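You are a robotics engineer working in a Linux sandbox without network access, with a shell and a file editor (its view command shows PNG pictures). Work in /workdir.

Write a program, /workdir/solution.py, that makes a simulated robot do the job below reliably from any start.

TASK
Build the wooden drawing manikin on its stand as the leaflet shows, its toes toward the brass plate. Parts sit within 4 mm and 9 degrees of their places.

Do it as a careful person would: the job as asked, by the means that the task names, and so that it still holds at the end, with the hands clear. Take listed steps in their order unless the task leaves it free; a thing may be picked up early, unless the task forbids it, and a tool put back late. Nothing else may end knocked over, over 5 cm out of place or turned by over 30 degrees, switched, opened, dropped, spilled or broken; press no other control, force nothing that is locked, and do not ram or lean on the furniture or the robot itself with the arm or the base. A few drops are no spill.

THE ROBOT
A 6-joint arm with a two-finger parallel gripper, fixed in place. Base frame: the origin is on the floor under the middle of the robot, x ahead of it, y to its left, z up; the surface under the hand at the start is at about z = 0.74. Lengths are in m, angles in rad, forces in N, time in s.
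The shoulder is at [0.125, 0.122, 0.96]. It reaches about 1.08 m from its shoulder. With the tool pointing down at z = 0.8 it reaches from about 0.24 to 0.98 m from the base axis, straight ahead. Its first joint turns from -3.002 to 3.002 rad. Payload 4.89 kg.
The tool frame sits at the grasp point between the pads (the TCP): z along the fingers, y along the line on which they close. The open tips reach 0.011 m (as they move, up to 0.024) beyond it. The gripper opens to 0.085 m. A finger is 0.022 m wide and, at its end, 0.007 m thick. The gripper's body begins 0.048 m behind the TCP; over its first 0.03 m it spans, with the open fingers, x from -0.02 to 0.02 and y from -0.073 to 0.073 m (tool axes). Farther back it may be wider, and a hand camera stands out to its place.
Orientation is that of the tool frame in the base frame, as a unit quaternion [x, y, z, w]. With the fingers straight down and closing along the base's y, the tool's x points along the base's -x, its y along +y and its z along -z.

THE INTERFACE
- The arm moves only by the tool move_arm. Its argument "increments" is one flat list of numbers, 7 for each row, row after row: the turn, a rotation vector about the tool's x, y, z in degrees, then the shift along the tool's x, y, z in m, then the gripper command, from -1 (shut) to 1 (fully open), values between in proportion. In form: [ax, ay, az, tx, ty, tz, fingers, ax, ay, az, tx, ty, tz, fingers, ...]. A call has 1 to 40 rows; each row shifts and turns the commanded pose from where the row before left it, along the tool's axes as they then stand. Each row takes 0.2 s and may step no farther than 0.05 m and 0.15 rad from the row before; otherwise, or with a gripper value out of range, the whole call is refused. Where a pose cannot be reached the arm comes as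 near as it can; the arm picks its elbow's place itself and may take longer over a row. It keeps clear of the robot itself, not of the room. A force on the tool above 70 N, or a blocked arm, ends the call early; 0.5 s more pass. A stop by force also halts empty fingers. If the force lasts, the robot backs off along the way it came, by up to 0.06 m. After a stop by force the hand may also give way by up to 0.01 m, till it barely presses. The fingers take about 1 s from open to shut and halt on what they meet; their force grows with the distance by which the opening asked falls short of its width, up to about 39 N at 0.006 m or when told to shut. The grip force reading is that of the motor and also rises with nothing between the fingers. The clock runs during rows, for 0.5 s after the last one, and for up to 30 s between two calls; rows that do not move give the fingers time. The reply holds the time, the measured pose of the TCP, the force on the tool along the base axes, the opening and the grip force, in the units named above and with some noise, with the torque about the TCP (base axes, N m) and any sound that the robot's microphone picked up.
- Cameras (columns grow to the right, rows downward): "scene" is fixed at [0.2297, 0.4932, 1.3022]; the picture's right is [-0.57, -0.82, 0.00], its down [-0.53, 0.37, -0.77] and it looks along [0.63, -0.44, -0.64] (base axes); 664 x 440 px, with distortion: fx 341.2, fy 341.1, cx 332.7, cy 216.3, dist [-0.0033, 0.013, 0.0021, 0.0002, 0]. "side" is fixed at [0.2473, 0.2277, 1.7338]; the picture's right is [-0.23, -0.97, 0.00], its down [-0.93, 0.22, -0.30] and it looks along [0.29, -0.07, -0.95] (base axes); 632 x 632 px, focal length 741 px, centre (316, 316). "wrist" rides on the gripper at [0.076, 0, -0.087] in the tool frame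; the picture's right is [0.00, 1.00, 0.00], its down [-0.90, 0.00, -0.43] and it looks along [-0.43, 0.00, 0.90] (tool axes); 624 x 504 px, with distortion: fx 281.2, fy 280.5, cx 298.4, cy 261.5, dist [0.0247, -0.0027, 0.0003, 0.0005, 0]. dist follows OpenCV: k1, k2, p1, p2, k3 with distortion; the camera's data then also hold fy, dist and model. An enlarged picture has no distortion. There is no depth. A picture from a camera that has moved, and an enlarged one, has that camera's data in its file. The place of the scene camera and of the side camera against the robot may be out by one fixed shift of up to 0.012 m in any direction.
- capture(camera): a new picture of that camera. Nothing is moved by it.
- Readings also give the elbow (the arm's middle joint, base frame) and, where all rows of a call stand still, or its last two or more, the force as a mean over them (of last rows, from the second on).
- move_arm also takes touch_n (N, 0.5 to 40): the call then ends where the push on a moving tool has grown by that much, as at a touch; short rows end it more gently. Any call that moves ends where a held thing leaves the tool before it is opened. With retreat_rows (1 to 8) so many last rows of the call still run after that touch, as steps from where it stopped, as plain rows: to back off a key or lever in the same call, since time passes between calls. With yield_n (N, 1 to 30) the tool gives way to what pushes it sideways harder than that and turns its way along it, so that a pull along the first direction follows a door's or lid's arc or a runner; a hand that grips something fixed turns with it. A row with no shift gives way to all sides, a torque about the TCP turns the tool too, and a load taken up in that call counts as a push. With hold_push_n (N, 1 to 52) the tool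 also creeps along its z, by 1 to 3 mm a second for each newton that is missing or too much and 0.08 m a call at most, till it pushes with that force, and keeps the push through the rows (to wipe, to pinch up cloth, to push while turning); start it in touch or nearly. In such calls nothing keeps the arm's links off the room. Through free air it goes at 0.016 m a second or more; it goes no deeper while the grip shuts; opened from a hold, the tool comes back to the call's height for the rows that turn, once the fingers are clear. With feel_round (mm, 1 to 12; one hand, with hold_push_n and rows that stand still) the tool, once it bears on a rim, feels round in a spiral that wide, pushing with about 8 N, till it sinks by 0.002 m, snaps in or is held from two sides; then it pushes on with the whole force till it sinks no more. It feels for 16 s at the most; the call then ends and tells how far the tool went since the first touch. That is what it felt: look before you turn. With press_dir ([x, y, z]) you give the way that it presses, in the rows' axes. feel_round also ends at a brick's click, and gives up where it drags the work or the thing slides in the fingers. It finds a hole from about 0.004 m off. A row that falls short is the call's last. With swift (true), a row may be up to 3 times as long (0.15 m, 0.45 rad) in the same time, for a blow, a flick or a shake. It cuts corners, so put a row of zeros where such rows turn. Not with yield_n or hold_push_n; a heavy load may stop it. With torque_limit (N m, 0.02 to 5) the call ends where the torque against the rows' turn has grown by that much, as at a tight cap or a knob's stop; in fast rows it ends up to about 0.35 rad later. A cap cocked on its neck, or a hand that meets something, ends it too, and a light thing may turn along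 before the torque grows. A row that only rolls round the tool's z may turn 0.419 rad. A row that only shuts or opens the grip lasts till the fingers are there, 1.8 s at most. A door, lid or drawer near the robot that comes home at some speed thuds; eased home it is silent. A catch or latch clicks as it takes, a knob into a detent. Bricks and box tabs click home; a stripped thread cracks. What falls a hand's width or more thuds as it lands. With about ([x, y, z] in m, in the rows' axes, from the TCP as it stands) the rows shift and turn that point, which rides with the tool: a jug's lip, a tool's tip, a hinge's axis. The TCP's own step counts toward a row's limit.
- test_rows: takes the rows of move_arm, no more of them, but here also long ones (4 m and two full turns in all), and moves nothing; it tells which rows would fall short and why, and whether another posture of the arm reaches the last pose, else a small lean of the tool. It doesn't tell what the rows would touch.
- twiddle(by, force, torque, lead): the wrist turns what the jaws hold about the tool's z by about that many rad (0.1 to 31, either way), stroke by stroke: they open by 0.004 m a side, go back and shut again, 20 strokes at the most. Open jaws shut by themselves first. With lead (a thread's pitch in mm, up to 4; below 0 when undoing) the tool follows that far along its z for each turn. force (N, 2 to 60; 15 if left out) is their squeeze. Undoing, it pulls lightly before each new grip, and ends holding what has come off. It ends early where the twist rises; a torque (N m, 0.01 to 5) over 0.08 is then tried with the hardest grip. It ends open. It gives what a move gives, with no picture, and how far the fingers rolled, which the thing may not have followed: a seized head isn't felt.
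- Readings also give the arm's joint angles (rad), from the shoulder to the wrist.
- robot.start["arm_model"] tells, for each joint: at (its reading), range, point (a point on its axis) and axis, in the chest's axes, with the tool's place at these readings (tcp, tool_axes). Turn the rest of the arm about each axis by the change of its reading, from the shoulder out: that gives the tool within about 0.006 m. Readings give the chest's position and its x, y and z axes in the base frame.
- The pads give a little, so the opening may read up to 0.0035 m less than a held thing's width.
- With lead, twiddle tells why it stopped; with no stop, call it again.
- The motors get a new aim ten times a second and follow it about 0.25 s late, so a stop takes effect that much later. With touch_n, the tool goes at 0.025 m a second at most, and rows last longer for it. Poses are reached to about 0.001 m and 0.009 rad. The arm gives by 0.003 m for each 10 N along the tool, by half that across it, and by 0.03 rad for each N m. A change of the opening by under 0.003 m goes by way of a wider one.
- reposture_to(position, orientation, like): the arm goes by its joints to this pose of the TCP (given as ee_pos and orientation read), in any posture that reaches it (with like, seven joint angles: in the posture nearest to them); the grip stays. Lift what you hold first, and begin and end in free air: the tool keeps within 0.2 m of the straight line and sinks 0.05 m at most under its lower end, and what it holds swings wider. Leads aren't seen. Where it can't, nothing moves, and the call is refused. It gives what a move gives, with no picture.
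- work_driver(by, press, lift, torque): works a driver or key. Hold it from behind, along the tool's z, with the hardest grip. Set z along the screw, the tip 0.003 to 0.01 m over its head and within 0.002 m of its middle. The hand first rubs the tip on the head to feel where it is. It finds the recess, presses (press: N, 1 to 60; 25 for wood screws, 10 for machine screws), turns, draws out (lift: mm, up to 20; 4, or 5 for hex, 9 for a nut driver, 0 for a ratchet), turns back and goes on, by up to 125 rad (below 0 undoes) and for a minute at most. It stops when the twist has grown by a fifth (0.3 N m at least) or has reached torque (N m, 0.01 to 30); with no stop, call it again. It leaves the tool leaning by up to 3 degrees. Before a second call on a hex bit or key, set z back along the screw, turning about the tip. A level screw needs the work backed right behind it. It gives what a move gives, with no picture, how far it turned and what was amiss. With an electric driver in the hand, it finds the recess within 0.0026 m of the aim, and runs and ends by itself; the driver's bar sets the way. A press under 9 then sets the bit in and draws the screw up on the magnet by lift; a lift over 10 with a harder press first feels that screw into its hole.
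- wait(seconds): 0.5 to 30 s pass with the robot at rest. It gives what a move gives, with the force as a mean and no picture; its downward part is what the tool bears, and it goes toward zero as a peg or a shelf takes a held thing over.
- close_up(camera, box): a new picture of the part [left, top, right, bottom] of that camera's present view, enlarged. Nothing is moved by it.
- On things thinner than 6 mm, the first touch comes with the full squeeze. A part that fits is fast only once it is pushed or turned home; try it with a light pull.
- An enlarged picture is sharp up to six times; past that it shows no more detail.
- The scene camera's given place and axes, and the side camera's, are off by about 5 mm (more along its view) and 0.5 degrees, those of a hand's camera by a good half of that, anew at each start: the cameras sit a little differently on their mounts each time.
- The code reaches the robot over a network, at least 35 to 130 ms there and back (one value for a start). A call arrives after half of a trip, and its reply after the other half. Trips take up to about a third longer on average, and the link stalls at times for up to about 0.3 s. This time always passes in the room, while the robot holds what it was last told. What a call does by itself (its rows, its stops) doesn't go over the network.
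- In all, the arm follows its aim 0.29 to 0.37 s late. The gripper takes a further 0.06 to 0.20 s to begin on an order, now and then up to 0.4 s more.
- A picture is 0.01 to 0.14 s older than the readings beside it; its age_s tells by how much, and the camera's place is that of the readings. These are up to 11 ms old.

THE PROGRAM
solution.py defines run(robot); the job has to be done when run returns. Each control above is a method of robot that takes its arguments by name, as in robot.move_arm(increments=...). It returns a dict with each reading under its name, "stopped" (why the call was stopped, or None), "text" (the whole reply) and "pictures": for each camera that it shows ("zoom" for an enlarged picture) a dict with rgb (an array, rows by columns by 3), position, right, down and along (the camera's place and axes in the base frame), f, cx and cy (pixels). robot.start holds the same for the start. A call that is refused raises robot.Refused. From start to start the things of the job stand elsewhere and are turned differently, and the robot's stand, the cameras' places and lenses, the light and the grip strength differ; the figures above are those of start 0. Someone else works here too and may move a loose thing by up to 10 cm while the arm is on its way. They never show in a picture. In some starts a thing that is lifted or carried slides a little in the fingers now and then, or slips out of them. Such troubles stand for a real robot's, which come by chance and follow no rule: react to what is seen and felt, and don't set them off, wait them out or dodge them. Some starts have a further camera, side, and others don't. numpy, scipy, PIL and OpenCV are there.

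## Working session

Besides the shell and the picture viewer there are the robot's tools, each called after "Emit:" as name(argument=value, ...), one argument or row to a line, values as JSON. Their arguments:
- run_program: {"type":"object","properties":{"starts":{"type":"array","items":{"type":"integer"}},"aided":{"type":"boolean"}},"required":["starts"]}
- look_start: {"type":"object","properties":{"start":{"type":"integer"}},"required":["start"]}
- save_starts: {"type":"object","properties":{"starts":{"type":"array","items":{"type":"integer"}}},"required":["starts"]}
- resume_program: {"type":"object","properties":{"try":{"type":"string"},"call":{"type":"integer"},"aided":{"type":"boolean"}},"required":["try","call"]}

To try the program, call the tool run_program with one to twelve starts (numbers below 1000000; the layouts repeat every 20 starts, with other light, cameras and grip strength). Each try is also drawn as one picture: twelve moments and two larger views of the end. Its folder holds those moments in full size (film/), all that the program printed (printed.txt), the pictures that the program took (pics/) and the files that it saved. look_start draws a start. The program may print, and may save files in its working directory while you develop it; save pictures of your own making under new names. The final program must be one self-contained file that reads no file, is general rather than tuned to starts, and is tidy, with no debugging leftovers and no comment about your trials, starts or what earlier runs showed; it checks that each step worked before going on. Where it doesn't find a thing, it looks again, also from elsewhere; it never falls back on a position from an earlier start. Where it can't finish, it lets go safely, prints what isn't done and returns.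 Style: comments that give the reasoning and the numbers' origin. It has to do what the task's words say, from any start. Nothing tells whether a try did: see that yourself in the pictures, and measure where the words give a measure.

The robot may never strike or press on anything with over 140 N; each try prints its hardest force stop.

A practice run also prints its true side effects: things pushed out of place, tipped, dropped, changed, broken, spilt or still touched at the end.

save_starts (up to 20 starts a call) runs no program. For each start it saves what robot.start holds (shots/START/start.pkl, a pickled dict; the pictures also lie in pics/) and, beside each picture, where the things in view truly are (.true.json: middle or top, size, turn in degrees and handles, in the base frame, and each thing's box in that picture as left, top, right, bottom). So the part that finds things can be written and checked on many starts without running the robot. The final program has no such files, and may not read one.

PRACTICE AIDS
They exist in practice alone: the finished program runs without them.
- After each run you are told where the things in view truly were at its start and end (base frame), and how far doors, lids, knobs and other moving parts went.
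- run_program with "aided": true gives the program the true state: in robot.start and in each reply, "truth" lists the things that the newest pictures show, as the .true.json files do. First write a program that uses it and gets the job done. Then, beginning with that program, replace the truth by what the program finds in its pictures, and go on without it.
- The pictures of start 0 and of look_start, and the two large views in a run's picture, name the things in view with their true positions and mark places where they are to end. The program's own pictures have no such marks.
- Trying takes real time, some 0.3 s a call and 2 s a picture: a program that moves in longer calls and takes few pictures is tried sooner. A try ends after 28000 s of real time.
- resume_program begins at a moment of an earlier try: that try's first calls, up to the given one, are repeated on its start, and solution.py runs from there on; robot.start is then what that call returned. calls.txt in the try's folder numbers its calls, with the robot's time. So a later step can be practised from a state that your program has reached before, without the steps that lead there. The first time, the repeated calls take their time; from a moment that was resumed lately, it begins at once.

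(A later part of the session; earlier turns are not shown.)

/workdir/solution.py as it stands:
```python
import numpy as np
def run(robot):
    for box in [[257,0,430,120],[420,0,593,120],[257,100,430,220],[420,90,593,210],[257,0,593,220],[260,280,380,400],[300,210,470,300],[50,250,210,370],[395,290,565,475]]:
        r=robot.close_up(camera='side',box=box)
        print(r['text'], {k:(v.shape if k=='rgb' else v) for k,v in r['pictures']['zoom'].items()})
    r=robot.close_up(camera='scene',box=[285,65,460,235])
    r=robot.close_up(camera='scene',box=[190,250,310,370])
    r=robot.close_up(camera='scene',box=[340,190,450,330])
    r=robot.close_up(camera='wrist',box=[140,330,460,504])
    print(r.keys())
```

View /workdir/pics/b.png

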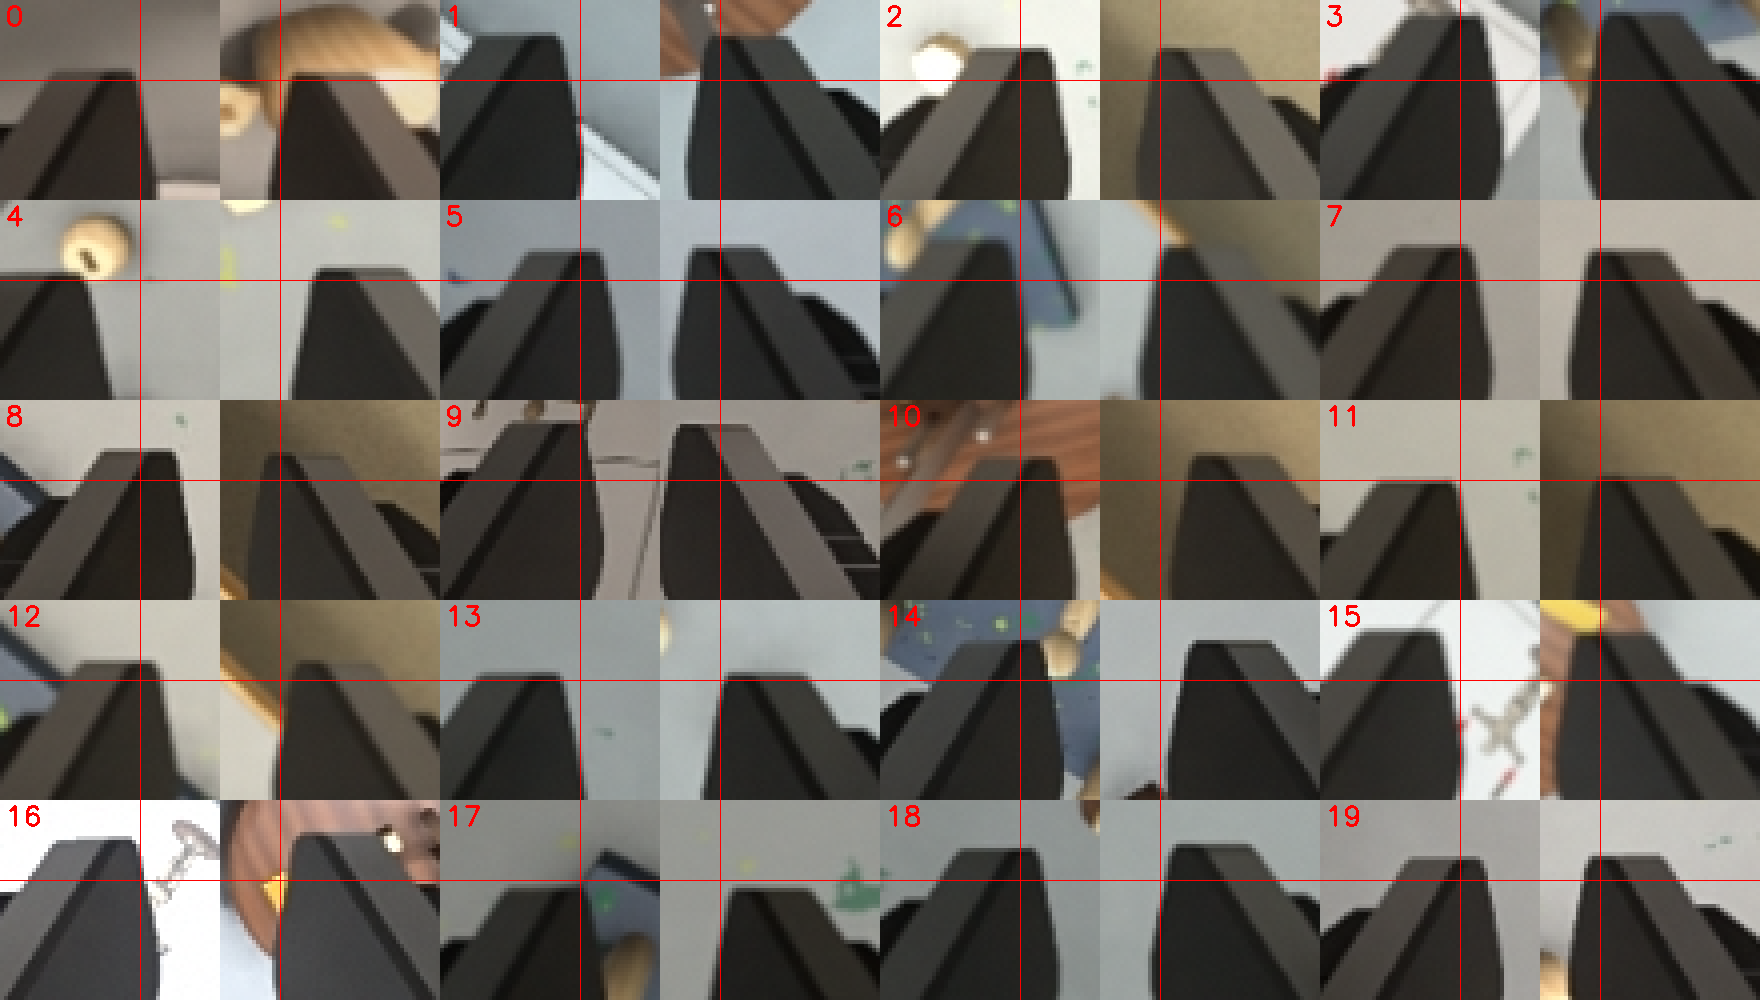

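```bash
cd /workdir; cat > lib0.py <<'E'
import numpy as np, time, pickle, cv2
from scipy.spatial.transform import Rotation as Rot
def T_of(R,p):
    T=np.eye(4); T[:3,:3]=R; T[:3,3]=p; return T
def pose_of(r): return T_of(Rot.from_quat(r['orientation']).as_matrix(), r['ee_pos'])
def tool(az,tilt):
    """az: direction of tool x (camera side); tilt: body leans toward the camera side"""
    R0=np.array([[1,0,0],[0,-1,0],[0,0,-1.]])
    return Rot.from_euler('z',az,degrees=True).as_matrix()@Rot.from_euler('y',tilt,degrees=True).as_matrix()@R0
CAM=np.array([0.076,0,-0.087]); AX=np.array([-0.43,0,0.903])
def view(p,az,tilt,d):
    R=tool(az,tilt); return T_of(R,np.array(p)-R@(CAM+d*AX))
def rows(A,B,g,step=0.04,ang=0.13):
    rv=Rot.from_matrix(A[:3,:3].T@B[:3,:3]).as_rotvec(); d=B[:3,3]-A[:3,3]
    n=int(max(1,np.ceil(np.linalg.norm(d)/step),np.ceil(np.linalg.norm(rv)/ang)))
    out=[]
    for i in range(n):
        R=A[:3,:3]@Rot.from_rotvec(rv*i/n).as_matrix()
        out.append(list(np.degrees(rv/n))+list(R.T@d/n)+[g])
    return out
def err(A,B):
    return np.round((B[:3,3]-A[:3,3])*1000,2), np.round(np.degrees(Rot.from_matrix(B[:3,:3]@A[:3,:3].T).as_rotvec()),2)
def flat(rs): return [float(v) for r in rs for v in r]
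E
cat lib0.py > solution.py; cat >> solution.py <<'E'
def run(robot):
    C=pose_of(robot.start)
    def go(B,g=1,**k):
        nonlocal C
        t=time.time()
        r=robot.move_arm(increments=flat(rows(C,B,g)),**k)
        print('dt',round(time.time()-t,2),'err',err(B,pose_of(r)),list(r['pictures']),r['stopped'],r['time_s'])
        C=B
        return r
    r=go(T_of(tool(180,0),[0.45,-0.06,1.1])); print(r['text']); print({k:v for k,v in r.items() if k not in('pictures','text','truth')})
    for i in range(3): r=go(C)
    r=go(T_of(tool(180,20),[0.45,-0.1,1.1]))
    for i in range(3): r=go(C)
    r=go(T_of(tool(90,30),[0.55,-0.1,1.1]))
    for i in range(3): r=go(C)
    r=robot.wait(seconds=1); print(r['text'], err(C,pose_of(r)))
    r=robot.test_rows(increments=flat([[0,0,170,0,0,0,1]])); print(r['text'],r.keys())
    r=robot.test_rows(increments=flat([[0,0,-170,0,0,0,1]])); print(r['text'])
    r=robot.test_rows(increments=flat([[0,0,0,0,1.,0,1]])); print(r['text'])
    t=time.time(); r=robot.capture(camera='wrist'); print(r['text'],r.keys(),time.time()-t)
    t=time.time(); r=robot.close_up(camera='wrist',box=[0,0,624,504]); print(r['text'],time.time()-t,{k:(v.shape if k=='rgb' else v) for k,v in r['pictures']['zoom'].items()})
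    t=time.time(); r=robot.close_up(camera='wrist',box=[200,200,304,284]); print(r['text'],time.time()-t,{k:(v.shape if k=='rgb' else v) for k,v in r['pictures']['zoom'].items()})
    B=T_of(tool(200,10),[0.5,-0.1,1.1])
    t=time.time(); r=robot.reposture_to(position=list(B[:3,3]),orientation=list(Rot.from_matrix(B[:3,:3]).as_quat())); print(r['text'],time.time()-t,err(B,pose_of(r)))
    C=B
    for i in range(2): r=go(C)
    for g in [0.5,0,-0.5,-0.9,-1,1]:
        r=go(C,g); print(g,r['finger_gap'],r['finger_force'])
E
```

```text
(no output)
```

Emit:
run_program(
  starts=[0],
)

```text
start 0: the program ran to its end; ended at 30 s after 28 calls; force stops 0; side effects: none; picture: runs/003_start0/film.png
truly, at the start (base frame, m): manikin stand middle [0.497, 0.17, 0.856], turned -88.0 degrees; manikin foot middle [0.431, 0.043, 0.75], turned 51.0 degrees; manikin foot middle [0.324, 0.052, 0.75], turned 56.0 degrees; manikin shin middle [0.551, 0.36, 0.786], turned -106.0 degrees; manikin shin middle [0.651, 0.457, 0.786], turned -106.0 degrees; manikin thigh middle [0.635, 0.399, 0.787], turned -106.0 degrees; manikin thigh middle [0.618, 0.341, 0.787], turned -106.0 degrees; manikin pelvis middle [0.523, -0.206, 0.754], turned -27.0 degrees; manikin waist ball middle [0.625, -0.061, 0.749], turned 112.0 degrees; manikin chest middle [0.616, 0.099, 0.773], turned -75.0 degrees; manikin head middle [0.551, -0.002, 0.76], turned 165.0 degrees; manikin upper arm middle [0.49, -0.069, 0.752], turned -86.0 degrees; manikin forearm middle [0.584, 0.476, 0.784], turned -106.0 degrees; manikin upper arm middle [0.35, -0.089, 0.752], turned -107.0 degrees; manikin forearm middle [0.568, 0.418, 0.784], turned -106.0 degrees; leaflet middle [0.789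, -0.051, 0.873], turned -93.0 degrees
truly, at the end (base frame, m): manikin stand middle [0.497, 0.17, 0.856], turned -88.0 degrees; manikin foot middle [0.431, 0.043, 0.75], turned 51.0 degrees; manikin foot middle [0.324, 0.052, 0.75], turned 56.0 degrees; manikin shin middle [0.551, 0.36, 0.786], turned -106.0 degrees; manikin shin middle [0.651, 0.457, 0.786], turned -106.0 degrees; manikin thigh middle [0.635, 0.399, 0.787], turned -106.0 degrees; manikin thigh middle [0.618, 0.341, 0.787], turned -106.0 degrees; manikin pelvis middle [0.523, -0.206, 0.754], turned -27.0 degrees; manikin waist ball middle [0.625, -0.061, 0.749], turned 112.0 degrees; manikin chest middle [0.616, 0.099, 0.773], turned -75.0 degrees; manikin head middle [0.551, -0.002, 0.76], turned 165.0 degrees; manikin upper arm middle [0.49, -0.069, 0.752], turned -86.0 degrees; manikin forearm middle [0.584, 0.476, 0.784], turned -106.0 degrees; manikin upper arm middle [0.35, -0.089, 0.752], turned -107.0 degrees; manikin forearm middle [0.568, 0.418, 0.784], turned -106.0 degrees; leaflet middle [0.789, -0.051, 0.873], turned -93.0 degrees
9]
elbow: [0.0534, 0.0095, 1.3839]
chest position: [0.0, -0.0001, 0.9601]
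chest axes: [[1.0, 0.0, 0.0], [0.0, 1.0, 0.0], [0.0, 0.0, 1.0]] (array([-0.6, -0.3,  0.3]), array([ 0.34, -0.02, -0.08]))
would fall short: row 1 (row 1: joint 6 at its end (1 is at the shoulder); short by 0.002 m and 1.204 rad; another posture of the arm reaches the last pose) dict_keys(['stopped', 'text', 'would fall short', 'pictures'])
every row is in reach
would fall short: row 1 (row 1: joint 3 at its end (1 is at the shoulder); short by 0.637 m and 0.0 rad; no clear posture reaches the last pose from here)
taken dict_keys(['stopped', 'text', 'taken', 'pictures']) 1.8740670680999756
1.01 times; it has an f, cx and cy of its own 1.3848490715026855 {'position': array([0.5486, 0.01  , 1.1376]), 'right': array([1.    , 0.0015, 0.    ]), 'down': array([ 0.0009, -0.5693,  0.8222]), 'along': array([ 0.0013, -0.8222, -0.5693]), 'f': 284.9, 'cx': 299.5, 'cy': 260.8, 'age_s': 0.04, 'rgb': (503, 624, 3)}
5.98 times; it has an f, cx and cy of its own 0.8513891696929932 {'position': array([0.5486, 0.01  , 1.1376]), 'right': array([1.    , 0.0016, 0.    ]), 'down': array([ 0.0009, -0.5693,  0.8222]), 'along': array([ 0.0013, -0.8222, -0.5693]), 'f': 1680.2, 'cx': 588.4, 'cy': 367.9, 'age_s': 0.02, 'rgb': (503, 624, 3)}
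time_s: 19.7
ee_pos: [0.4999, -0.1006, 1.0998]
orientation: [-0.171, 0.982, 0.016, 0.085]
force: [0.5, -0.2, -0.4]
ft_torque: [-0.02, -0.01, -0.01]
finger_gap: 0.0854
finger_force: 0.0
joint angles: [-0.607, -0.222, 0.0, 1.911, 1.787, 1.428, -0.944]
elbow: [-0.0119, 0.0557, 1.375]
chest position: [0.0, -0.0001, 0.9601]
chest axes: [[1.0, 0.0, 0.0], [0.0, 1.0, 0.0], [0.0, 0.0, 1.0]] 1.7447731494903564 (array([-0.1, -0.6, -0.2]), array([ 0.1 ,  0.12, -0.23]))
dt 1.06 err (array([ 0. , -0.5, -0.2]), array([ 0.1 ,  0.12, -0.23])) [] None 20.6
dt 0.7 err (array([ 0. , -0.5, -0.2]), array([ 0.1 ,  0.12, -0.23])) [] None 21.5
dt 0.94 err (array([ 0. , -0.5, -0.2]), array([0.17, 0.13, 0.25])) [] None 22.8
0.5 0.0645 0.0
dt 0.93 err (array([ 0. , -0.5, -0.2]), array([0.17, 0.13, 0.25])) [] None 24.1
0 0.0422 0.1
dt 0.84 err (array([ 0. , -0.5, -0.2]), array([0.17, 0.13, 0.25])) [] None 25.5
-0.5 0.0215 0.0
dt 1.49 err (array([ 0. , -0.5, -0.2]), array([0.17, 0.13, 0.25])) [] None 26.8
-0.9 0.0044 0.0
dt 1.02 err (array([ 0. , -0.5, -0.2]), array([0.17, 0.13, 0.25])) [] None 27.9
-1 0.0002 31.1
dt 1.42 err (array([ 0. , -0.5, -0.2]), array([0.17, 0.13, 0.25])) [] None 30.0
1 0.0853 0.0
```

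```bash
cd /workdir; d=$(ls -d runs/* | tail -1); cat $d/printed.txt; ls $d/pics | wc -l; du -sh $d; df -h /workdir
```

```text
dt 0.91 err (array([-0.6, -0.3,  0. ]), array([-0.11, -0.11,  0.23])) [] None 1.4
time_s: 1.4
ee_pos: [0.4494, -0.0603, 1.1]
orientation: [-0.002, 1.0, -0.001, 0.001]
force: [0.8, -0.1, -0.1]
ft_torque: [-0.02, 0.0, 0.01]
finger_gap: 0.0854
finger_force: 0.0
joint angles: [-0.499, -0.29, 0.0, 1.925, 1.639, 1.573, -0.503]
elbow: [-0.0424, 0.0628, 1.3655]
joints allow a turn about the tool's z of: [3.491, -2.443]
chest position: [0.0, -0.0001, 0.9601]
chest axes: [[1.0, 0.0, 0.0], [0.0, 1.0, 0.0], [0.0, 0.0, 1.0]]
{'stopped': None, 'time_s': 1.4, 'ee_pos': [0.4494, -0.0603, 1.1], 'orientation': [-0.002, 1.0, -0.001, 0.001], 'force': [0.8, -0.1, -0.1], 'ft_torque': [-0.02, 0.0, 0.01], 'finger_gap': 0.0854, 'finger_force': 0.0, 'joint angles': [-0.499, -0.29, 0.0, 1.925, 1.639, 1.573, -0.503], 'elbow': [-0.0424, 0.0628, 1.3655], "joints allow a turn about the tool's z of": [3.491, -2.443], 'chest position': [0.0, -0.0001, 0.9601], 'chest axes': [[1.0, 0.0, 0.0], [0.0, 1.0, 0.0], [0.0, 0.0, 1.0]]}
dt 0.72 err (array([-0.7, -0.2, -0.2]), array([-0.11,  0.  ,  0.23])) [] None 2.3
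dt 0.64 err (array([-0.7, -0.2, -0.2]), array([-0.11,  0.  ,  0.23])) [] None 3.2
dt 0.63 err (array([-0.7, -0.2, -0.2]), array([-0.11,  0.  ,  0.23])) [] None 4.1
dt 0.93 err (array([-0.7, -0.7,  0.7]), array([-0.02, -0.15,  0.11])) [] None 5.4
dt 1.35 err (array([-0.7, -0.5,  0.3]), array([-0.02, -0.15,  0.11])) [] None 6.3
dt 0.71 err (array([-0.7, -0.5,  0.3]), array([-0.02, -0.15,  0.11])) [] None 7.3
dt 0.53 err (array([-0.7, -0.5,  0.3]), array([-0.02, -0.15,  0.11])) [] None 8.2
dt 2.25 err (array([-0.5, -0.2,  0.3]), array([ 0.34, -0.02, -0.08])) [] None 11.5
dt 1.31 err (array([-0.6, -0.3,  0.3]), array([ 0.34, -0.02, -0.08])) [] None 12.4
dt 0.65 err (array([-0.7, -0.3,  0.3]), array([ 0.34, -0.02, -0.08])) [] None 13.3
dt 0.73 err (array([-0.7, -0.3,  0.3]), array([ 0.34, -0.02, -0.08])) [] None 14.3
time_s: 15.8
ee_pos: [0.5494, -0.1003, 1.1003]
orientation: [0.684, 0.683, -0.181, 0.181]
force: [-0.7, 0.0, -0.1]
mean force: [-0.05, -0.27, -0.03]
ft_torque: [0.0, -0.03, -0.01]
finger_gap: 0.0854
finger_force: 0.0
joint angles: [-0.237, -0.024, 0.0, 1.82, 1.93, 2.073, 1.299]
elbow: [0.0534, 0.0095, 1.3839]
chest position: [0.0, -0.0001, 0.9601]
chest axes: [[1.0, 0.0, 0.0], [0.0, 1.0, 0.0], [0.0, 0.0, 1.0]] (array([-0.6, -0.3,  0.3]), array([ 0.34, -0.02, -0.08]))
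would fall short: row 1 (row 1: joint 6 at its end (1 is at the shoulder); short by 0.002 m and 1.204 rad; another posture of the arm reaches the last pose) dict_keys(['stopped', 'text', 'would fall short', 'pictures'])
every row is in reach
would fall short: row 1 (row 1: joint 3 at its end (1 is at the shoulder); short by 0.637 m and 0.0 rad; no clear posture reaches the last pose from here)
taken dict_keys(['stopped', 'text', 'taken', 'pictures']) 1.8740670680999756
1.01 times; it has an f, cx and cy of its own 1.3848490715026855 {'position': array([0.5486, 0.01  , 1.1376]), 'right': array([1.    , 0.0015, 0.    ]), 'down': array([ 0.0009, -0.5693,  0.8222]), 'along': array([ 0.0013, -0.8222, -0.5693]), 'f': 284.9, 'cx': 299.5, 'cy': 260.8, 'age_s': 0.04, 'rgb': (503, 624, 3)}
5.98 times; it has an f, cx and cy of its own 0.8513891696929932 {'position': array([0.5486, 0.01  , 1.1376]), 'right': array([1.    , 0.0016, 0.    ]), 'down': array([ 0.0009, -0.5693,  0.8222]), 'along': array([ 0.0013, -0.8222, -0.5693]), 'f': 1680.2, 'cx': 588.4, 'cy': 367.9, 'age_s': 0.02, 'rgb': (503, 624, 3)}
time_s: 19.7
ee_pos: [0.4999, -0.1006, 1.0998]
orientation: [-0.171, 0.982, 0.016, 0.085]
force: [0.5, -0.2, -0.4]
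ft_torque: [-0.02, -0.01, -0.01]
finger_gap: 0.0854
finger_force: 0.0
joint angles: [-0.607, -0.222, 0.0, 1.911, 1.787, 1.428, -0.944]
elbow: [-0.0119, 0.0557, 1.375]
chest position: [0.0, -0.0001, 0.9601]
chest axes: [[1.0, 0.0, 0.0], [0.0, 1.0, 0.0], [0.0, 0.0, 1.0]] 1.7447731494903564 (array([-0.1, -0.6, -0.2]), array([ 0.1 ,  0.12, -0.23]))
dt 1.06 err (array([ 0. , -0.5, -0.2]), array([ 0.1 ,  0.12, -0.23])) [] None 20.6
dt 0.7 err (array([ 0. , -0.5, -0.2]), array([ 0.1 ,  0.12, -0.23])) [] None 21.5
dt 0.94 err (array([ 0. , -0.5, -0.2]), array([0.17, 0.13, 0.25])) [] None 22.8
0.5 0.0645 0.0
dt 0.93 err (array([ 0. , -0.5, -0.2]), array([0.17, 0.13, 0.25])) [] None 24.1
0 0.0422 0.1
dt 0.84 err (array([ 0. , -0.5, -0.2]), array([0.17, 0.13, 0.25])) [] None 25.5
-0.5 0.0215 0.0
dt 1.49 err (array([ 0. , -0.5, -0.2]), array([0.17, 0.13, 0.25])) [] None 26.8
-0.9 0.0044 0.0
dt 1.02 err (array([ 0. , -0.5, -0.2]), array([0.17, 0.13, 0.25])) [] None 27.9
-1 0.0002 31.1
dt 1.42 err (array([ 0. , -0.5, -0.2]), array([0.17, 0.13, 0.25])) [] None 30.0
1 0.0853 0.0
12
5.8M	runs/003_start0
Filesystem      Size  Used Avail Use% Mounted on
/dev/vda        252G  1.5G   80G   2% /
```

```bash
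cd /workdir; cat >> lib0.py <<'E'
class Arm:
    def __init__(s,robot):
        s.r=robot; s.C=pose_of(robot.start); s.last=robot.start; s.g=1
        w=robot.start['pictures']['wrist']
        s.mount=np.linalg.inv(s.C)@T_of(np.c_[w['right'],w['down'],w['along']],w['position'])
    def go(s,B,g=None,step=0.04,**k):
        if g is not None: s.g=g
        rs=rows(s.C,B,s.g,step)
        while rs:
            s.last=s.r.move_arm(increments=flat(rs[:38]+[[0]*6+[s.g]]*2),**k); rs=rs[38:]
            if s.last['stopped']: print('STOP',s.last['text'])
        s.C=B
        e=err(B,pose_of(s.last))
        if np.abs(e[0]).max()>3: print('ERR',e)
        return s.last
    def jump(s,B):
        s.last=s.r.reposture_to(position=[float(v) for v in B[:3,3]],orientation=[float(v) for v in Rot.from_matrix(B[:3,:3]).as_quat()],like=[-0.3,0,0,1.8,1.8,1.57,0]); s.C=B
    def zoom(s,p,rad):
        Tc=pose_of(s.last)@s.mount
        q=Tc[:3,:3].T@(np.array(p)-Tc[:3,3]); u=281.2*q[0]/q[2]+298.4; v=281.2*q[1]/q[2]+261.5
        h=max(42,281.2*rad/q[2]); w=h*624/504
        u=np.clip(u,w,624-w); v=np.clip(v,h,504-h)
        return s.r.close_up(camera='wrist',box=[int(u-w),int(v-h),int(u+w),int(v+h)])
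E
cat lib0.py > solution.py; cat >> solution.py <<'E'
def run(robot):
    a=Arm(robot); log=[]
    def up(T,z=1.16):
        T=T.copy(); T[2,3]=max(z,T[2,3]); return T
    def visit(T):
        a.go(up(a.C)); a.jump(up(T)); a.go(T)
    def shot(name,p,rad):
        r=a.zoom(p,rad); log.append((name,r['pictures']['zoom'],pose_of(a.last)))
    S=np.array([0.497,0.17,0.755])
    parts=dict(foot1=[0.431,0.043,0.75],foot2=[0.324,0.052,0.75],pelvis=[0.523,-0.206,0.754],ball=[0.625,-0.061,0.749],chest=[0.616,0.099,0.773],head=[0.551,-0.002,0.76],arm1=[0.49,-0.069,0.752],arm2=[0.35,-0.089,0.752],
      shin=[0.551,0.36,0.786],thigh=[0.618,0.341,0.787],fore=[0.584,0.476,0.784])
    # stand views
    for az,tilt,d in [(180,-10,0.36),(120,15,0.36),(60,10,0.38),(15,-15,0.38),(-60,10,0.38),(-120,15,0.36),(180,35,0.3),(-100,35,0.3),(100,35,0.3)]:
        visit(view(S+[0,0,0.02],az,tilt,d))
        shot('wide',S,0.17); shot('stand',S,0.085); shot('pins',S+[0,0,0.015],0.03); shot('rodtop',S+[0,0,0.205],0.02)
    # parts: from above
    for n,p in parts.items():
        visit(view(p,180,-25,0.22)); shot(n+'_top',p,0.06 if n=='chest' else 0.04)
    # parts: from the side
    for n,az in [('foot1',-130),('foot1',-40),('foot2',146),('foot2',-124),('foot2',-34),('pelvis',-117),('pelvis',153),('ball',-120),('ball',180),('chest',-165),('chest',-85),('head',-160),('head',-100),('arm1',-176),('arm1',-86),('arm2',163),('arm2',-107),('shin',164),('thigh',-106),('fore',164),('fore',74)]:
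        p=parts[n]
        visit(view(p,az,42,0.21)); shot(n+'_side',p,0.06 if n=='chest' else 0.042)
    a.go(up(a.C))
    pickle.dump(log,open('log.pkl','wb'))
E
```

```text
(no output)
```

```bash
cd /workdir; python3 - <<'E'
from lib0 import *
S=np.array([0.497,0.17,0.755])
parts=dict(foot1=[0.431,0.043,0.75],foot2=[0.324,0.052,0.75],pelvis=[0.523,-0.206,0.754],ball=[0.625,-0.061,0.749],chest=[0.616,0.099,0.773],head=[0.551,-0.002,0.76],arm1=[0.49,-0.069,0.752],arm2=[0.35,-0.089,0.752],
      shin=[0.551,0.36,0.786],thigh=[0.618,0.341,0.787],fore=[0.584,0.476,0.784])
def show(n,T):
    print(n,np.round(T[:3,3],3),'cam',np.round(T[:3,:3]@CAM+T[:3,3],3),'wrist',np.round(T[:3,:3]@[0,0,-.242]+T[:3,3],3), 'rod dist tcp %.3f'%np.hypot(*(T[:2,3]-S[:2])))
for az,tilt,d in [(180,-10,0.36),(120,15,0.36),(60,10,0.38),(15,-15,0.38),(-60,10,0.38),(-120,15,0.36),(180,35,0.3),(-100,35,0.3),(100,35,0.3)]:
    show('s',view(S+[0,0,0.02],az,tilt,d))
for n,p in parts.items(): show(n,view(p,180,-25,0.22))
for n,az in [('foot1',-130),('foot1',-40),('foot2',146),('foot2',-124),('foot2',-34),('pelvis',-117),('pelvis',153),('ball',-120),('ball',180),('chest',-165),('chest',-85),('head',-160),('head',-100),('arm1',-176),('arm1',-86),('arm2',163),('arm2',-107),('shin',164),('thigh',-106),('fore',164),('fore',74)]:
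    show(n+str(az),view(parts[n],az,42,0.21))
E
```

```text
s [0.461 0.17  1.023] cam [0.401 0.17  1.122] wrist [0.503 0.17  1.261] rod dist tcp 0.036
s [0.428 0.289 0.985] cam [0.38  0.372 1.049] wrist [0.397 0.344 1.218] rod dist tcp 0.138
s [0.562 0.283 1.012] cam [0.607 0.361 1.085] wrist [0.583 0.319 1.25 ] rod dist tcp 0.131
s [0.515 0.175 1.045] cam [0.564 0.188 1.149] wrist [0.454 0.158 1.279] rod dist tcp 0.018
s [0.562 0.057 1.012] cam [ 0.607 -0.021  1.085] wrist [0.583 0.021 1.25 ] rod dist tcp 0.131
s [0.428 0.051 0.985] cam [ 0.38  -0.032  1.049] wrist [ 0.397 -0.004  1.218] rod dist tcp 0.138
s [0.348 0.17  0.895] cam [0.236 0.17  0.923] wrist [0.209 0.17  1.093] rod dist tcp 0.149
s [0.471 0.023 0.895] cam [ 0.452 -0.087  0.923] wrist [ 0.447 -0.113  1.093] rod dist tcp 0.149
s [0.471 0.317 0.895] cam [0.452 0.427 0.923] wrist [0.447 0.453 1.093] rod dist tcp 0.149
foot1 [0.461 0.043 0.859] cam [0.429 0.043 0.97 ] wrist [0.564 0.043 1.078] rod dist tcp 0.132
foot2 [0.354 0.052 0.859] cam [0.322 0.052 0.97 ] wrist [0.457 0.052 1.078] rod dist tcp 0.185
pelvis [ 0.553 -0.206  0.863] cam [ 0.521 -0.206  0.974] wrist [ 0.656 -0.206  1.082] rod dist tcp 0.380
ball [ 0.655 -0.061  0.858] cam [ 0.623 -0.061  0.969] wrist [ 0.758 -0.061  1.077] rod dist tcp 0.280
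chest [0.646 0.099 0.882] cam [0.614 0.099 0.993] wrist [0.749 0.099 1.101] rod dist tcp 0.165
head [ 0.581 -0.002  0.869] cam [ 0.549 -0.002  0.98 ] wrist [ 0.684 -0.002  1.088] rod dist tcp 0.192
arm1 [ 0.52  -0.069  0.861] cam [ 0.488 -0.069  0.972] wrist [ 0.623 -0.069  1.08 ] rod dist tcp 0.240
arm2 [ 0.38  -0.089  0.861] cam [ 0.348 -0.089  0.972] wrist [ 0.483 -0.089  1.08 ] rod dist tcp 0.284
shin [0.581 0.36  0.895] cam [0.549 0.36  1.006] wrist [0.684 0.36  1.114] rod dist tcp 0.208
thigh [0.648 0.341 0.896] cam [0.616 0.341 1.007] wrist [0.751 0.341 1.115] rod dist tcp 0.228
fore [0.614 0.476 0.893] cam [0.582 0.476 1.004] wrist [0.717 0.476 1.112] rod dist tcp 0.328
foot1-130 [ 0.38  -0.018  0.817] cam [ 0.306 -0.106  0.831] wrist [ 0.276 -0.142  0.997] rod dist tcp 0.221
foot1-40 [ 0.492 -0.008  0.817] cam [ 0.58  -0.082  0.831] wrist [ 0.616 -0.112  0.997] rod dist tcp 0.178
foot2146 [0.258 0.096 0.817] cam [0.163 0.16  0.831] wrist [0.124 0.187 0.997] rod dist tcp 0.250
foot2-124 [ 0.28  -0.014  0.817] cam [ 0.216 -0.109  0.831] wrist [ 0.189 -0.148  0.997] rod dist tcp 0.285
foot2-34 [0.39  0.008 0.817] cam [ 0.485 -0.056  0.831] wrist [ 0.524 -0.083  0.997] rod dist tcp 0.195
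pelvis-117 [ 0.487 -0.277  0.821] cam [ 0.435 -0.379  0.835] wrist [ 0.413 -0.421  1.001] rod dist tcp 0.447
pelvis153 [ 0.452 -0.17   0.821] cam [ 0.35  -0.118  0.835] wrist [ 0.308 -0.096  1.001] rod dist tcp 0.343
ball-120 [ 0.585 -0.13   0.816] cam [ 0.528 -0.229  0.83 ] wrist [ 0.504 -0.27   0.996] rod dist tcp 0.312
ball180 [ 0.546 -0.061  0.816] cam [ 0.431 -0.061  0.83 ] wrist [ 0.384 -0.061  0.996] rod dist tcp 0.236
chest-165 [0.539 0.078 0.84 ] cam [0.429 0.049 0.854] wrist [0.383 0.037 1.02 ] rod dist tcp 0.101
chest-85 [0.623 0.02  0.84 ] cam [ 0.633 -0.094  0.854] wrist [ 0.637 -0.141  1.02 ] rod dist tcp 0.196
head-160 [ 0.476 -0.029  0.827] cam [ 0.369 -0.068  0.841] wrist [ 0.324 -0.085  1.007] rod dist tcp 0.200
head-100 [ 0.537 -0.08   0.827] cam [ 0.517 -0.193  0.841] wrist [ 0.509 -0.24   1.007] rod dist tcp 0.253
arm1-176 [ 0.411 -0.075  0.819] cam [ 0.296 -0.083  0.833] wrist [ 0.249 -0.086  0.999] rod dist tcp 0.259
arm1-86 [ 0.496 -0.148  0.819] cam [ 0.504 -0.263  0.833] wrist [ 0.507 -0.31   0.999] rod dist tcp 0.318
arm2163 [ 0.274 -0.066  0.819] cam [ 0.164 -0.032  0.833] wrist [ 0.119 -0.018  0.999] rod dist tcp 0.324
arm2-107 [ 0.327 -0.165  0.819] cam [ 0.293 -0.275  0.833] wrist [ 0.279 -0.32   0.999] rod dist tcp 0.376
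shin164 [0.475 0.382 0.853] cam [0.365 0.413 0.867] wrist [0.319 0.426 1.033] rod dist tcp 0.213
thigh-106 [0.596 0.265 0.854] cam [0.565 0.155 0.868] wrist [0.552 0.109 1.034] rod dist tcp 0.137
fore164 [0.508 0.498 0.851] cam [0.398 0.529 0.865] wrist [0.352 0.542 1.031] rod dist tcp 0.328
fore74 [0.606 0.552 0.851] cam [0.637 0.662 0.865] wrist [0.65  0.708 1.031] rod dist tcp 0.397
```

```bash
cd /workdir; python3 - <<'E'
s=open('solution.py').read()
s=s.replace("[('foot1',-130),('foot1',-40),('foot2',146),('foot2',-124),('foot2',-34),('pelvis',-117),('pelvis',153),('ball',-120),('ball',180),('chest',-165),('chest',-85),('head',-160),('head',-100),('arm1',-176),('arm1',-86),('arm2',163),('arm2',-107),('shin',164),('thigh',-106),('fore',164),('fore',74)]",
"[('foot1',-130),('foot1',-40),('foot2',-124),('foot2',-34),('pelvis',-117),('pelvis',153),('ball',-120),('ball',180),('chest',-135),('chest',-80),('head',-160),('head',-100),('arm1',-176),('arm1',-86),('arm2',-17),('arm2',-107),('shin',164),('thigh',135),('fore',164),('fore',74)]")
s=s.replace("        a.go(up(a.C)); a.jump(up(T)); a.go(T)","""        a.go(up(a.C))
        try: a.jump(up(T))
        except robot.Refused as e: print('refused',e); return
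        a.go(T)""")
open('solution.py','w').write(s)
E
```

```text
(no output)
```

Emit:
run_program(
  starts=[0],
)

```text
start 0: the program ran to its end; ended at 325 s after 186 calls; force stops 0; side effects: none; picture: runs/004_start0/film.png
truly, at the start (base frame, m): manikin stand middle [0.497, 0.17, 0.856], turned -88.0 degrees; manikin foot middle [0.431, 0.043, 0.75], turned 51.0 degrees; manikin foot middle [0.324, 0.052, 0.75], turned 56.0 degrees; manikin shin middle [0.551, 0.36, 0.786], turned -106.0 degrees; manikin shin middle [0.651, 0.457, 0.786], turned -106.0 degrees; manikin thigh middle [0.635, 0.399, 0.787], turned -106.0 degrees; manikin thigh middle [0.618, 0.341, 0.787], turned -106.0 degrees; manikin pelvis middle [0.523, -0.206, 0.754], turned -27.0 degrees; manikin waist ball middle [0.625, -0.061, 0.749], turned 112.0 degrees; manikin chest middle [0.616, 0.099, 0.773], turned -75.0 degrees; manikin head middle [0.551, -0.002, 0.76], turned 165.0 degrees; manikin upper arm middle [0.49, -0.069, 0.752], turned -86.0 degrees; manikin forearm middle [0.584, 0.476, 0.784], turned -106.0 degrees; manikin upper arm middle [0.35, -0.089, 0.752], turned -107.0 degrees; manikin forearm middle [0.568, 0.418, 0.784], turned -106.0 degrees; leaflet middle [0.789, -0.051, 0.873], turned -93.0 degrees
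truly, at the end (base frame, m): manikin stand middle [0.497, 0.17, 0.856], turned -88.0 degrees; manikin foot middle [0.431, 0.043, 0.75], turned 51.0 degrees; manikin foot middle [0.324, 0.052, 0.75], turned 56.0 degrees; manikin shin middle [0.551, 0.36, 0.786], turned -106.0 degrees; manikin shin middle [0.651, 0.457, 0.786], turned -106.0 degrees; manikin thigh middle [0.635, 0.399, 0.787], turned -106.0 degrees; manikin thigh middle [0.618, 0.341, 0.787], turned -106.0 degrees; manikin pelvis middle [0.523, -0.206, 0.754], turned -27.0 degrees; manikin waist ball middle [0.625, -0.061, 0.749], turned 112.0 degrees; manikin chest middle [0.616, 0.099, 0.773], turned -75.0 degrees; manikin head middle [0.551, -0.002, 0.76], turned 165.0 degrees; manikin upper arm middle [0.49, -0.069, 0.752], turned -86.0 degrees; manikin forearm middle [0.584, 0.476, 0.784], turned -106.0 degrees; manikin upper arm middle [0.35, -0.089, 0.752], turned -107.0 degrees; manikin forearm middle [0.568, 0.418, 0.784], turned -106.0 degrees; peg board middle [0.601, 0.409, 0.749], turned -106.0 degrees
ERR (array([ 0.5 ,  0.7 , 38.06]), array([-0.07, -0.06, -0.14]))
ERR (array([-0.1,  0.1, 37.9]), array([-0.07, -0.06, -0.14]))
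refused it found no way there; nothing moved
ERR (array([-0.13, -0.55, 12.7 ]), array([0.16, 0.  , 0.15]))
ERR (array([ 0.47, -0.25, 11.9 ]), array([-0.09,  0.04,  0.05]))
ERR (array([4.000e-02, 5.400e-01, 2.608e+02]), array([ 0.17, -0.12, -0.02]))
ERR (array([ 5.400e-01, -6.000e-02,  2.608e+02]), array([-0.01, -0.09,  0.06]))
ERR (array([ 1.26, -0.76, 97.1 ]), array([ 0.31,  0.57, -0.05]))
ERR (array([ 3.96, -0.96, 97.2 ]), array([ 0.28,  0.47, -0.06]))
ERR (array([-0.48,  0.22, 18.  ]), array([-0.06, -0.03,  0.09]))
ERR (array([ 0.12,  0.92, 19.2 ]), array([-0.06, -0.03,  0.09]))
ERR (array([ -0.79,   0.53, 134.9 ]), array([-0.18,  0.01, -0.02]))
ERR (array([  1.01,   1.13, 134.4 ]), array([-0.14,  0.12, -0.12]))
refused it found no way there; nothing moved
```

```bash
cd /workdir; d=$(ls -d runs/* | tail -1); ls $d; cat $d/printed.txt | head -50
```

```text
calls.txt
film
film.png
log.pkl
pics
printed.txt
solution.py
ERR (array([ 0.5 ,  0.7 , 38.06]), array([-0.07, -0.06, -0.14]))
ERR (array([-0.1,  0.1, 37.9]), array([-0.07, -0.06, -0.14]))
refused it found no way there; nothing moved
ERR (array([-0.13, -0.55, 12.7 ]), array([0.16, 0.  , 0.15]))
ERR (array([ 0.47, -0.25, 11.9 ]), array([-0.09,  0.04,  0.05]))
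ERR (array([4.000e-02, 5.400e-01, 2.608e+02]), array([ 0.17, -0.12, -0.02]))
ERR (array([ 5.400e-01, -6.000e-02,  2.608e+02]), array([-0.01, -0.09,  0.06]))
ERR (array([ 1.26, -0.76, 97.1 ]), array([ 0.31,  0.57, -0.05]))
ERR (array([ 3.96, -0.96, 97.2 ]), array([ 0.28,  0.47, -0.06]))
ERR (array([-0.48,  0.22, 18.  ]), array([-0.06, -0.03,  0.09]))
ERR (array([ 0.12,  0.92, 19.2 ]), array([-0.06, -0.03,  0.09]))
ERR (array([ -0.79,   0.53, 134.9 ]), array([-0.18,  0.01, -0.02]))
ERR (array([  1.01,   1.13, 134.4 ]), array([-0.14,  0.12, -0.12]))
refused it found no way there; nothing moved
```

```bash
cd /workdir; cat > sheet.py <<'E'
import cv2,numpy as np
def sheet(ims,path,cols=4,w=480,labels=None):
    out=[]
    for i,im in enumerate(ims):
        h=int(w*504/624)
        im=cv2.resize(im,(w,h),interpolation=cv2.INTER_AREA)
        if labels: cv2.putText(im,str(labels[i]),(4,16),0,0.55,(0,0,255),2)
        out.append(im)
    while len(out)%cols: out.append(np.zeros_like(out[0]))
    cv2.imwrite(path,np.vstack([np.hstack(out[i:i+cols]) for i in range(0,len(out),cols)]))
E
python3 - <<'E'
import pickle,numpy as np
from sheet import *
L=pickle.load(open('runs/004_start0/log.pkl','rb'))
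print(len(L))
sheet([l[1]['rgb'][...,::-1].copy() for l in L[:36]],'pics/a.png',8,250,[f'{i} {l[0]}' for i,l in enumerate(L[:36])])
sheet([l[1]['rgb'][...,::-1].copy() for l in L[36:]],'pics/b.png',6,330,[f'{i+36} {l[0]}' for i,l in enumerate(L[36:])])
E
```

```text
67
```

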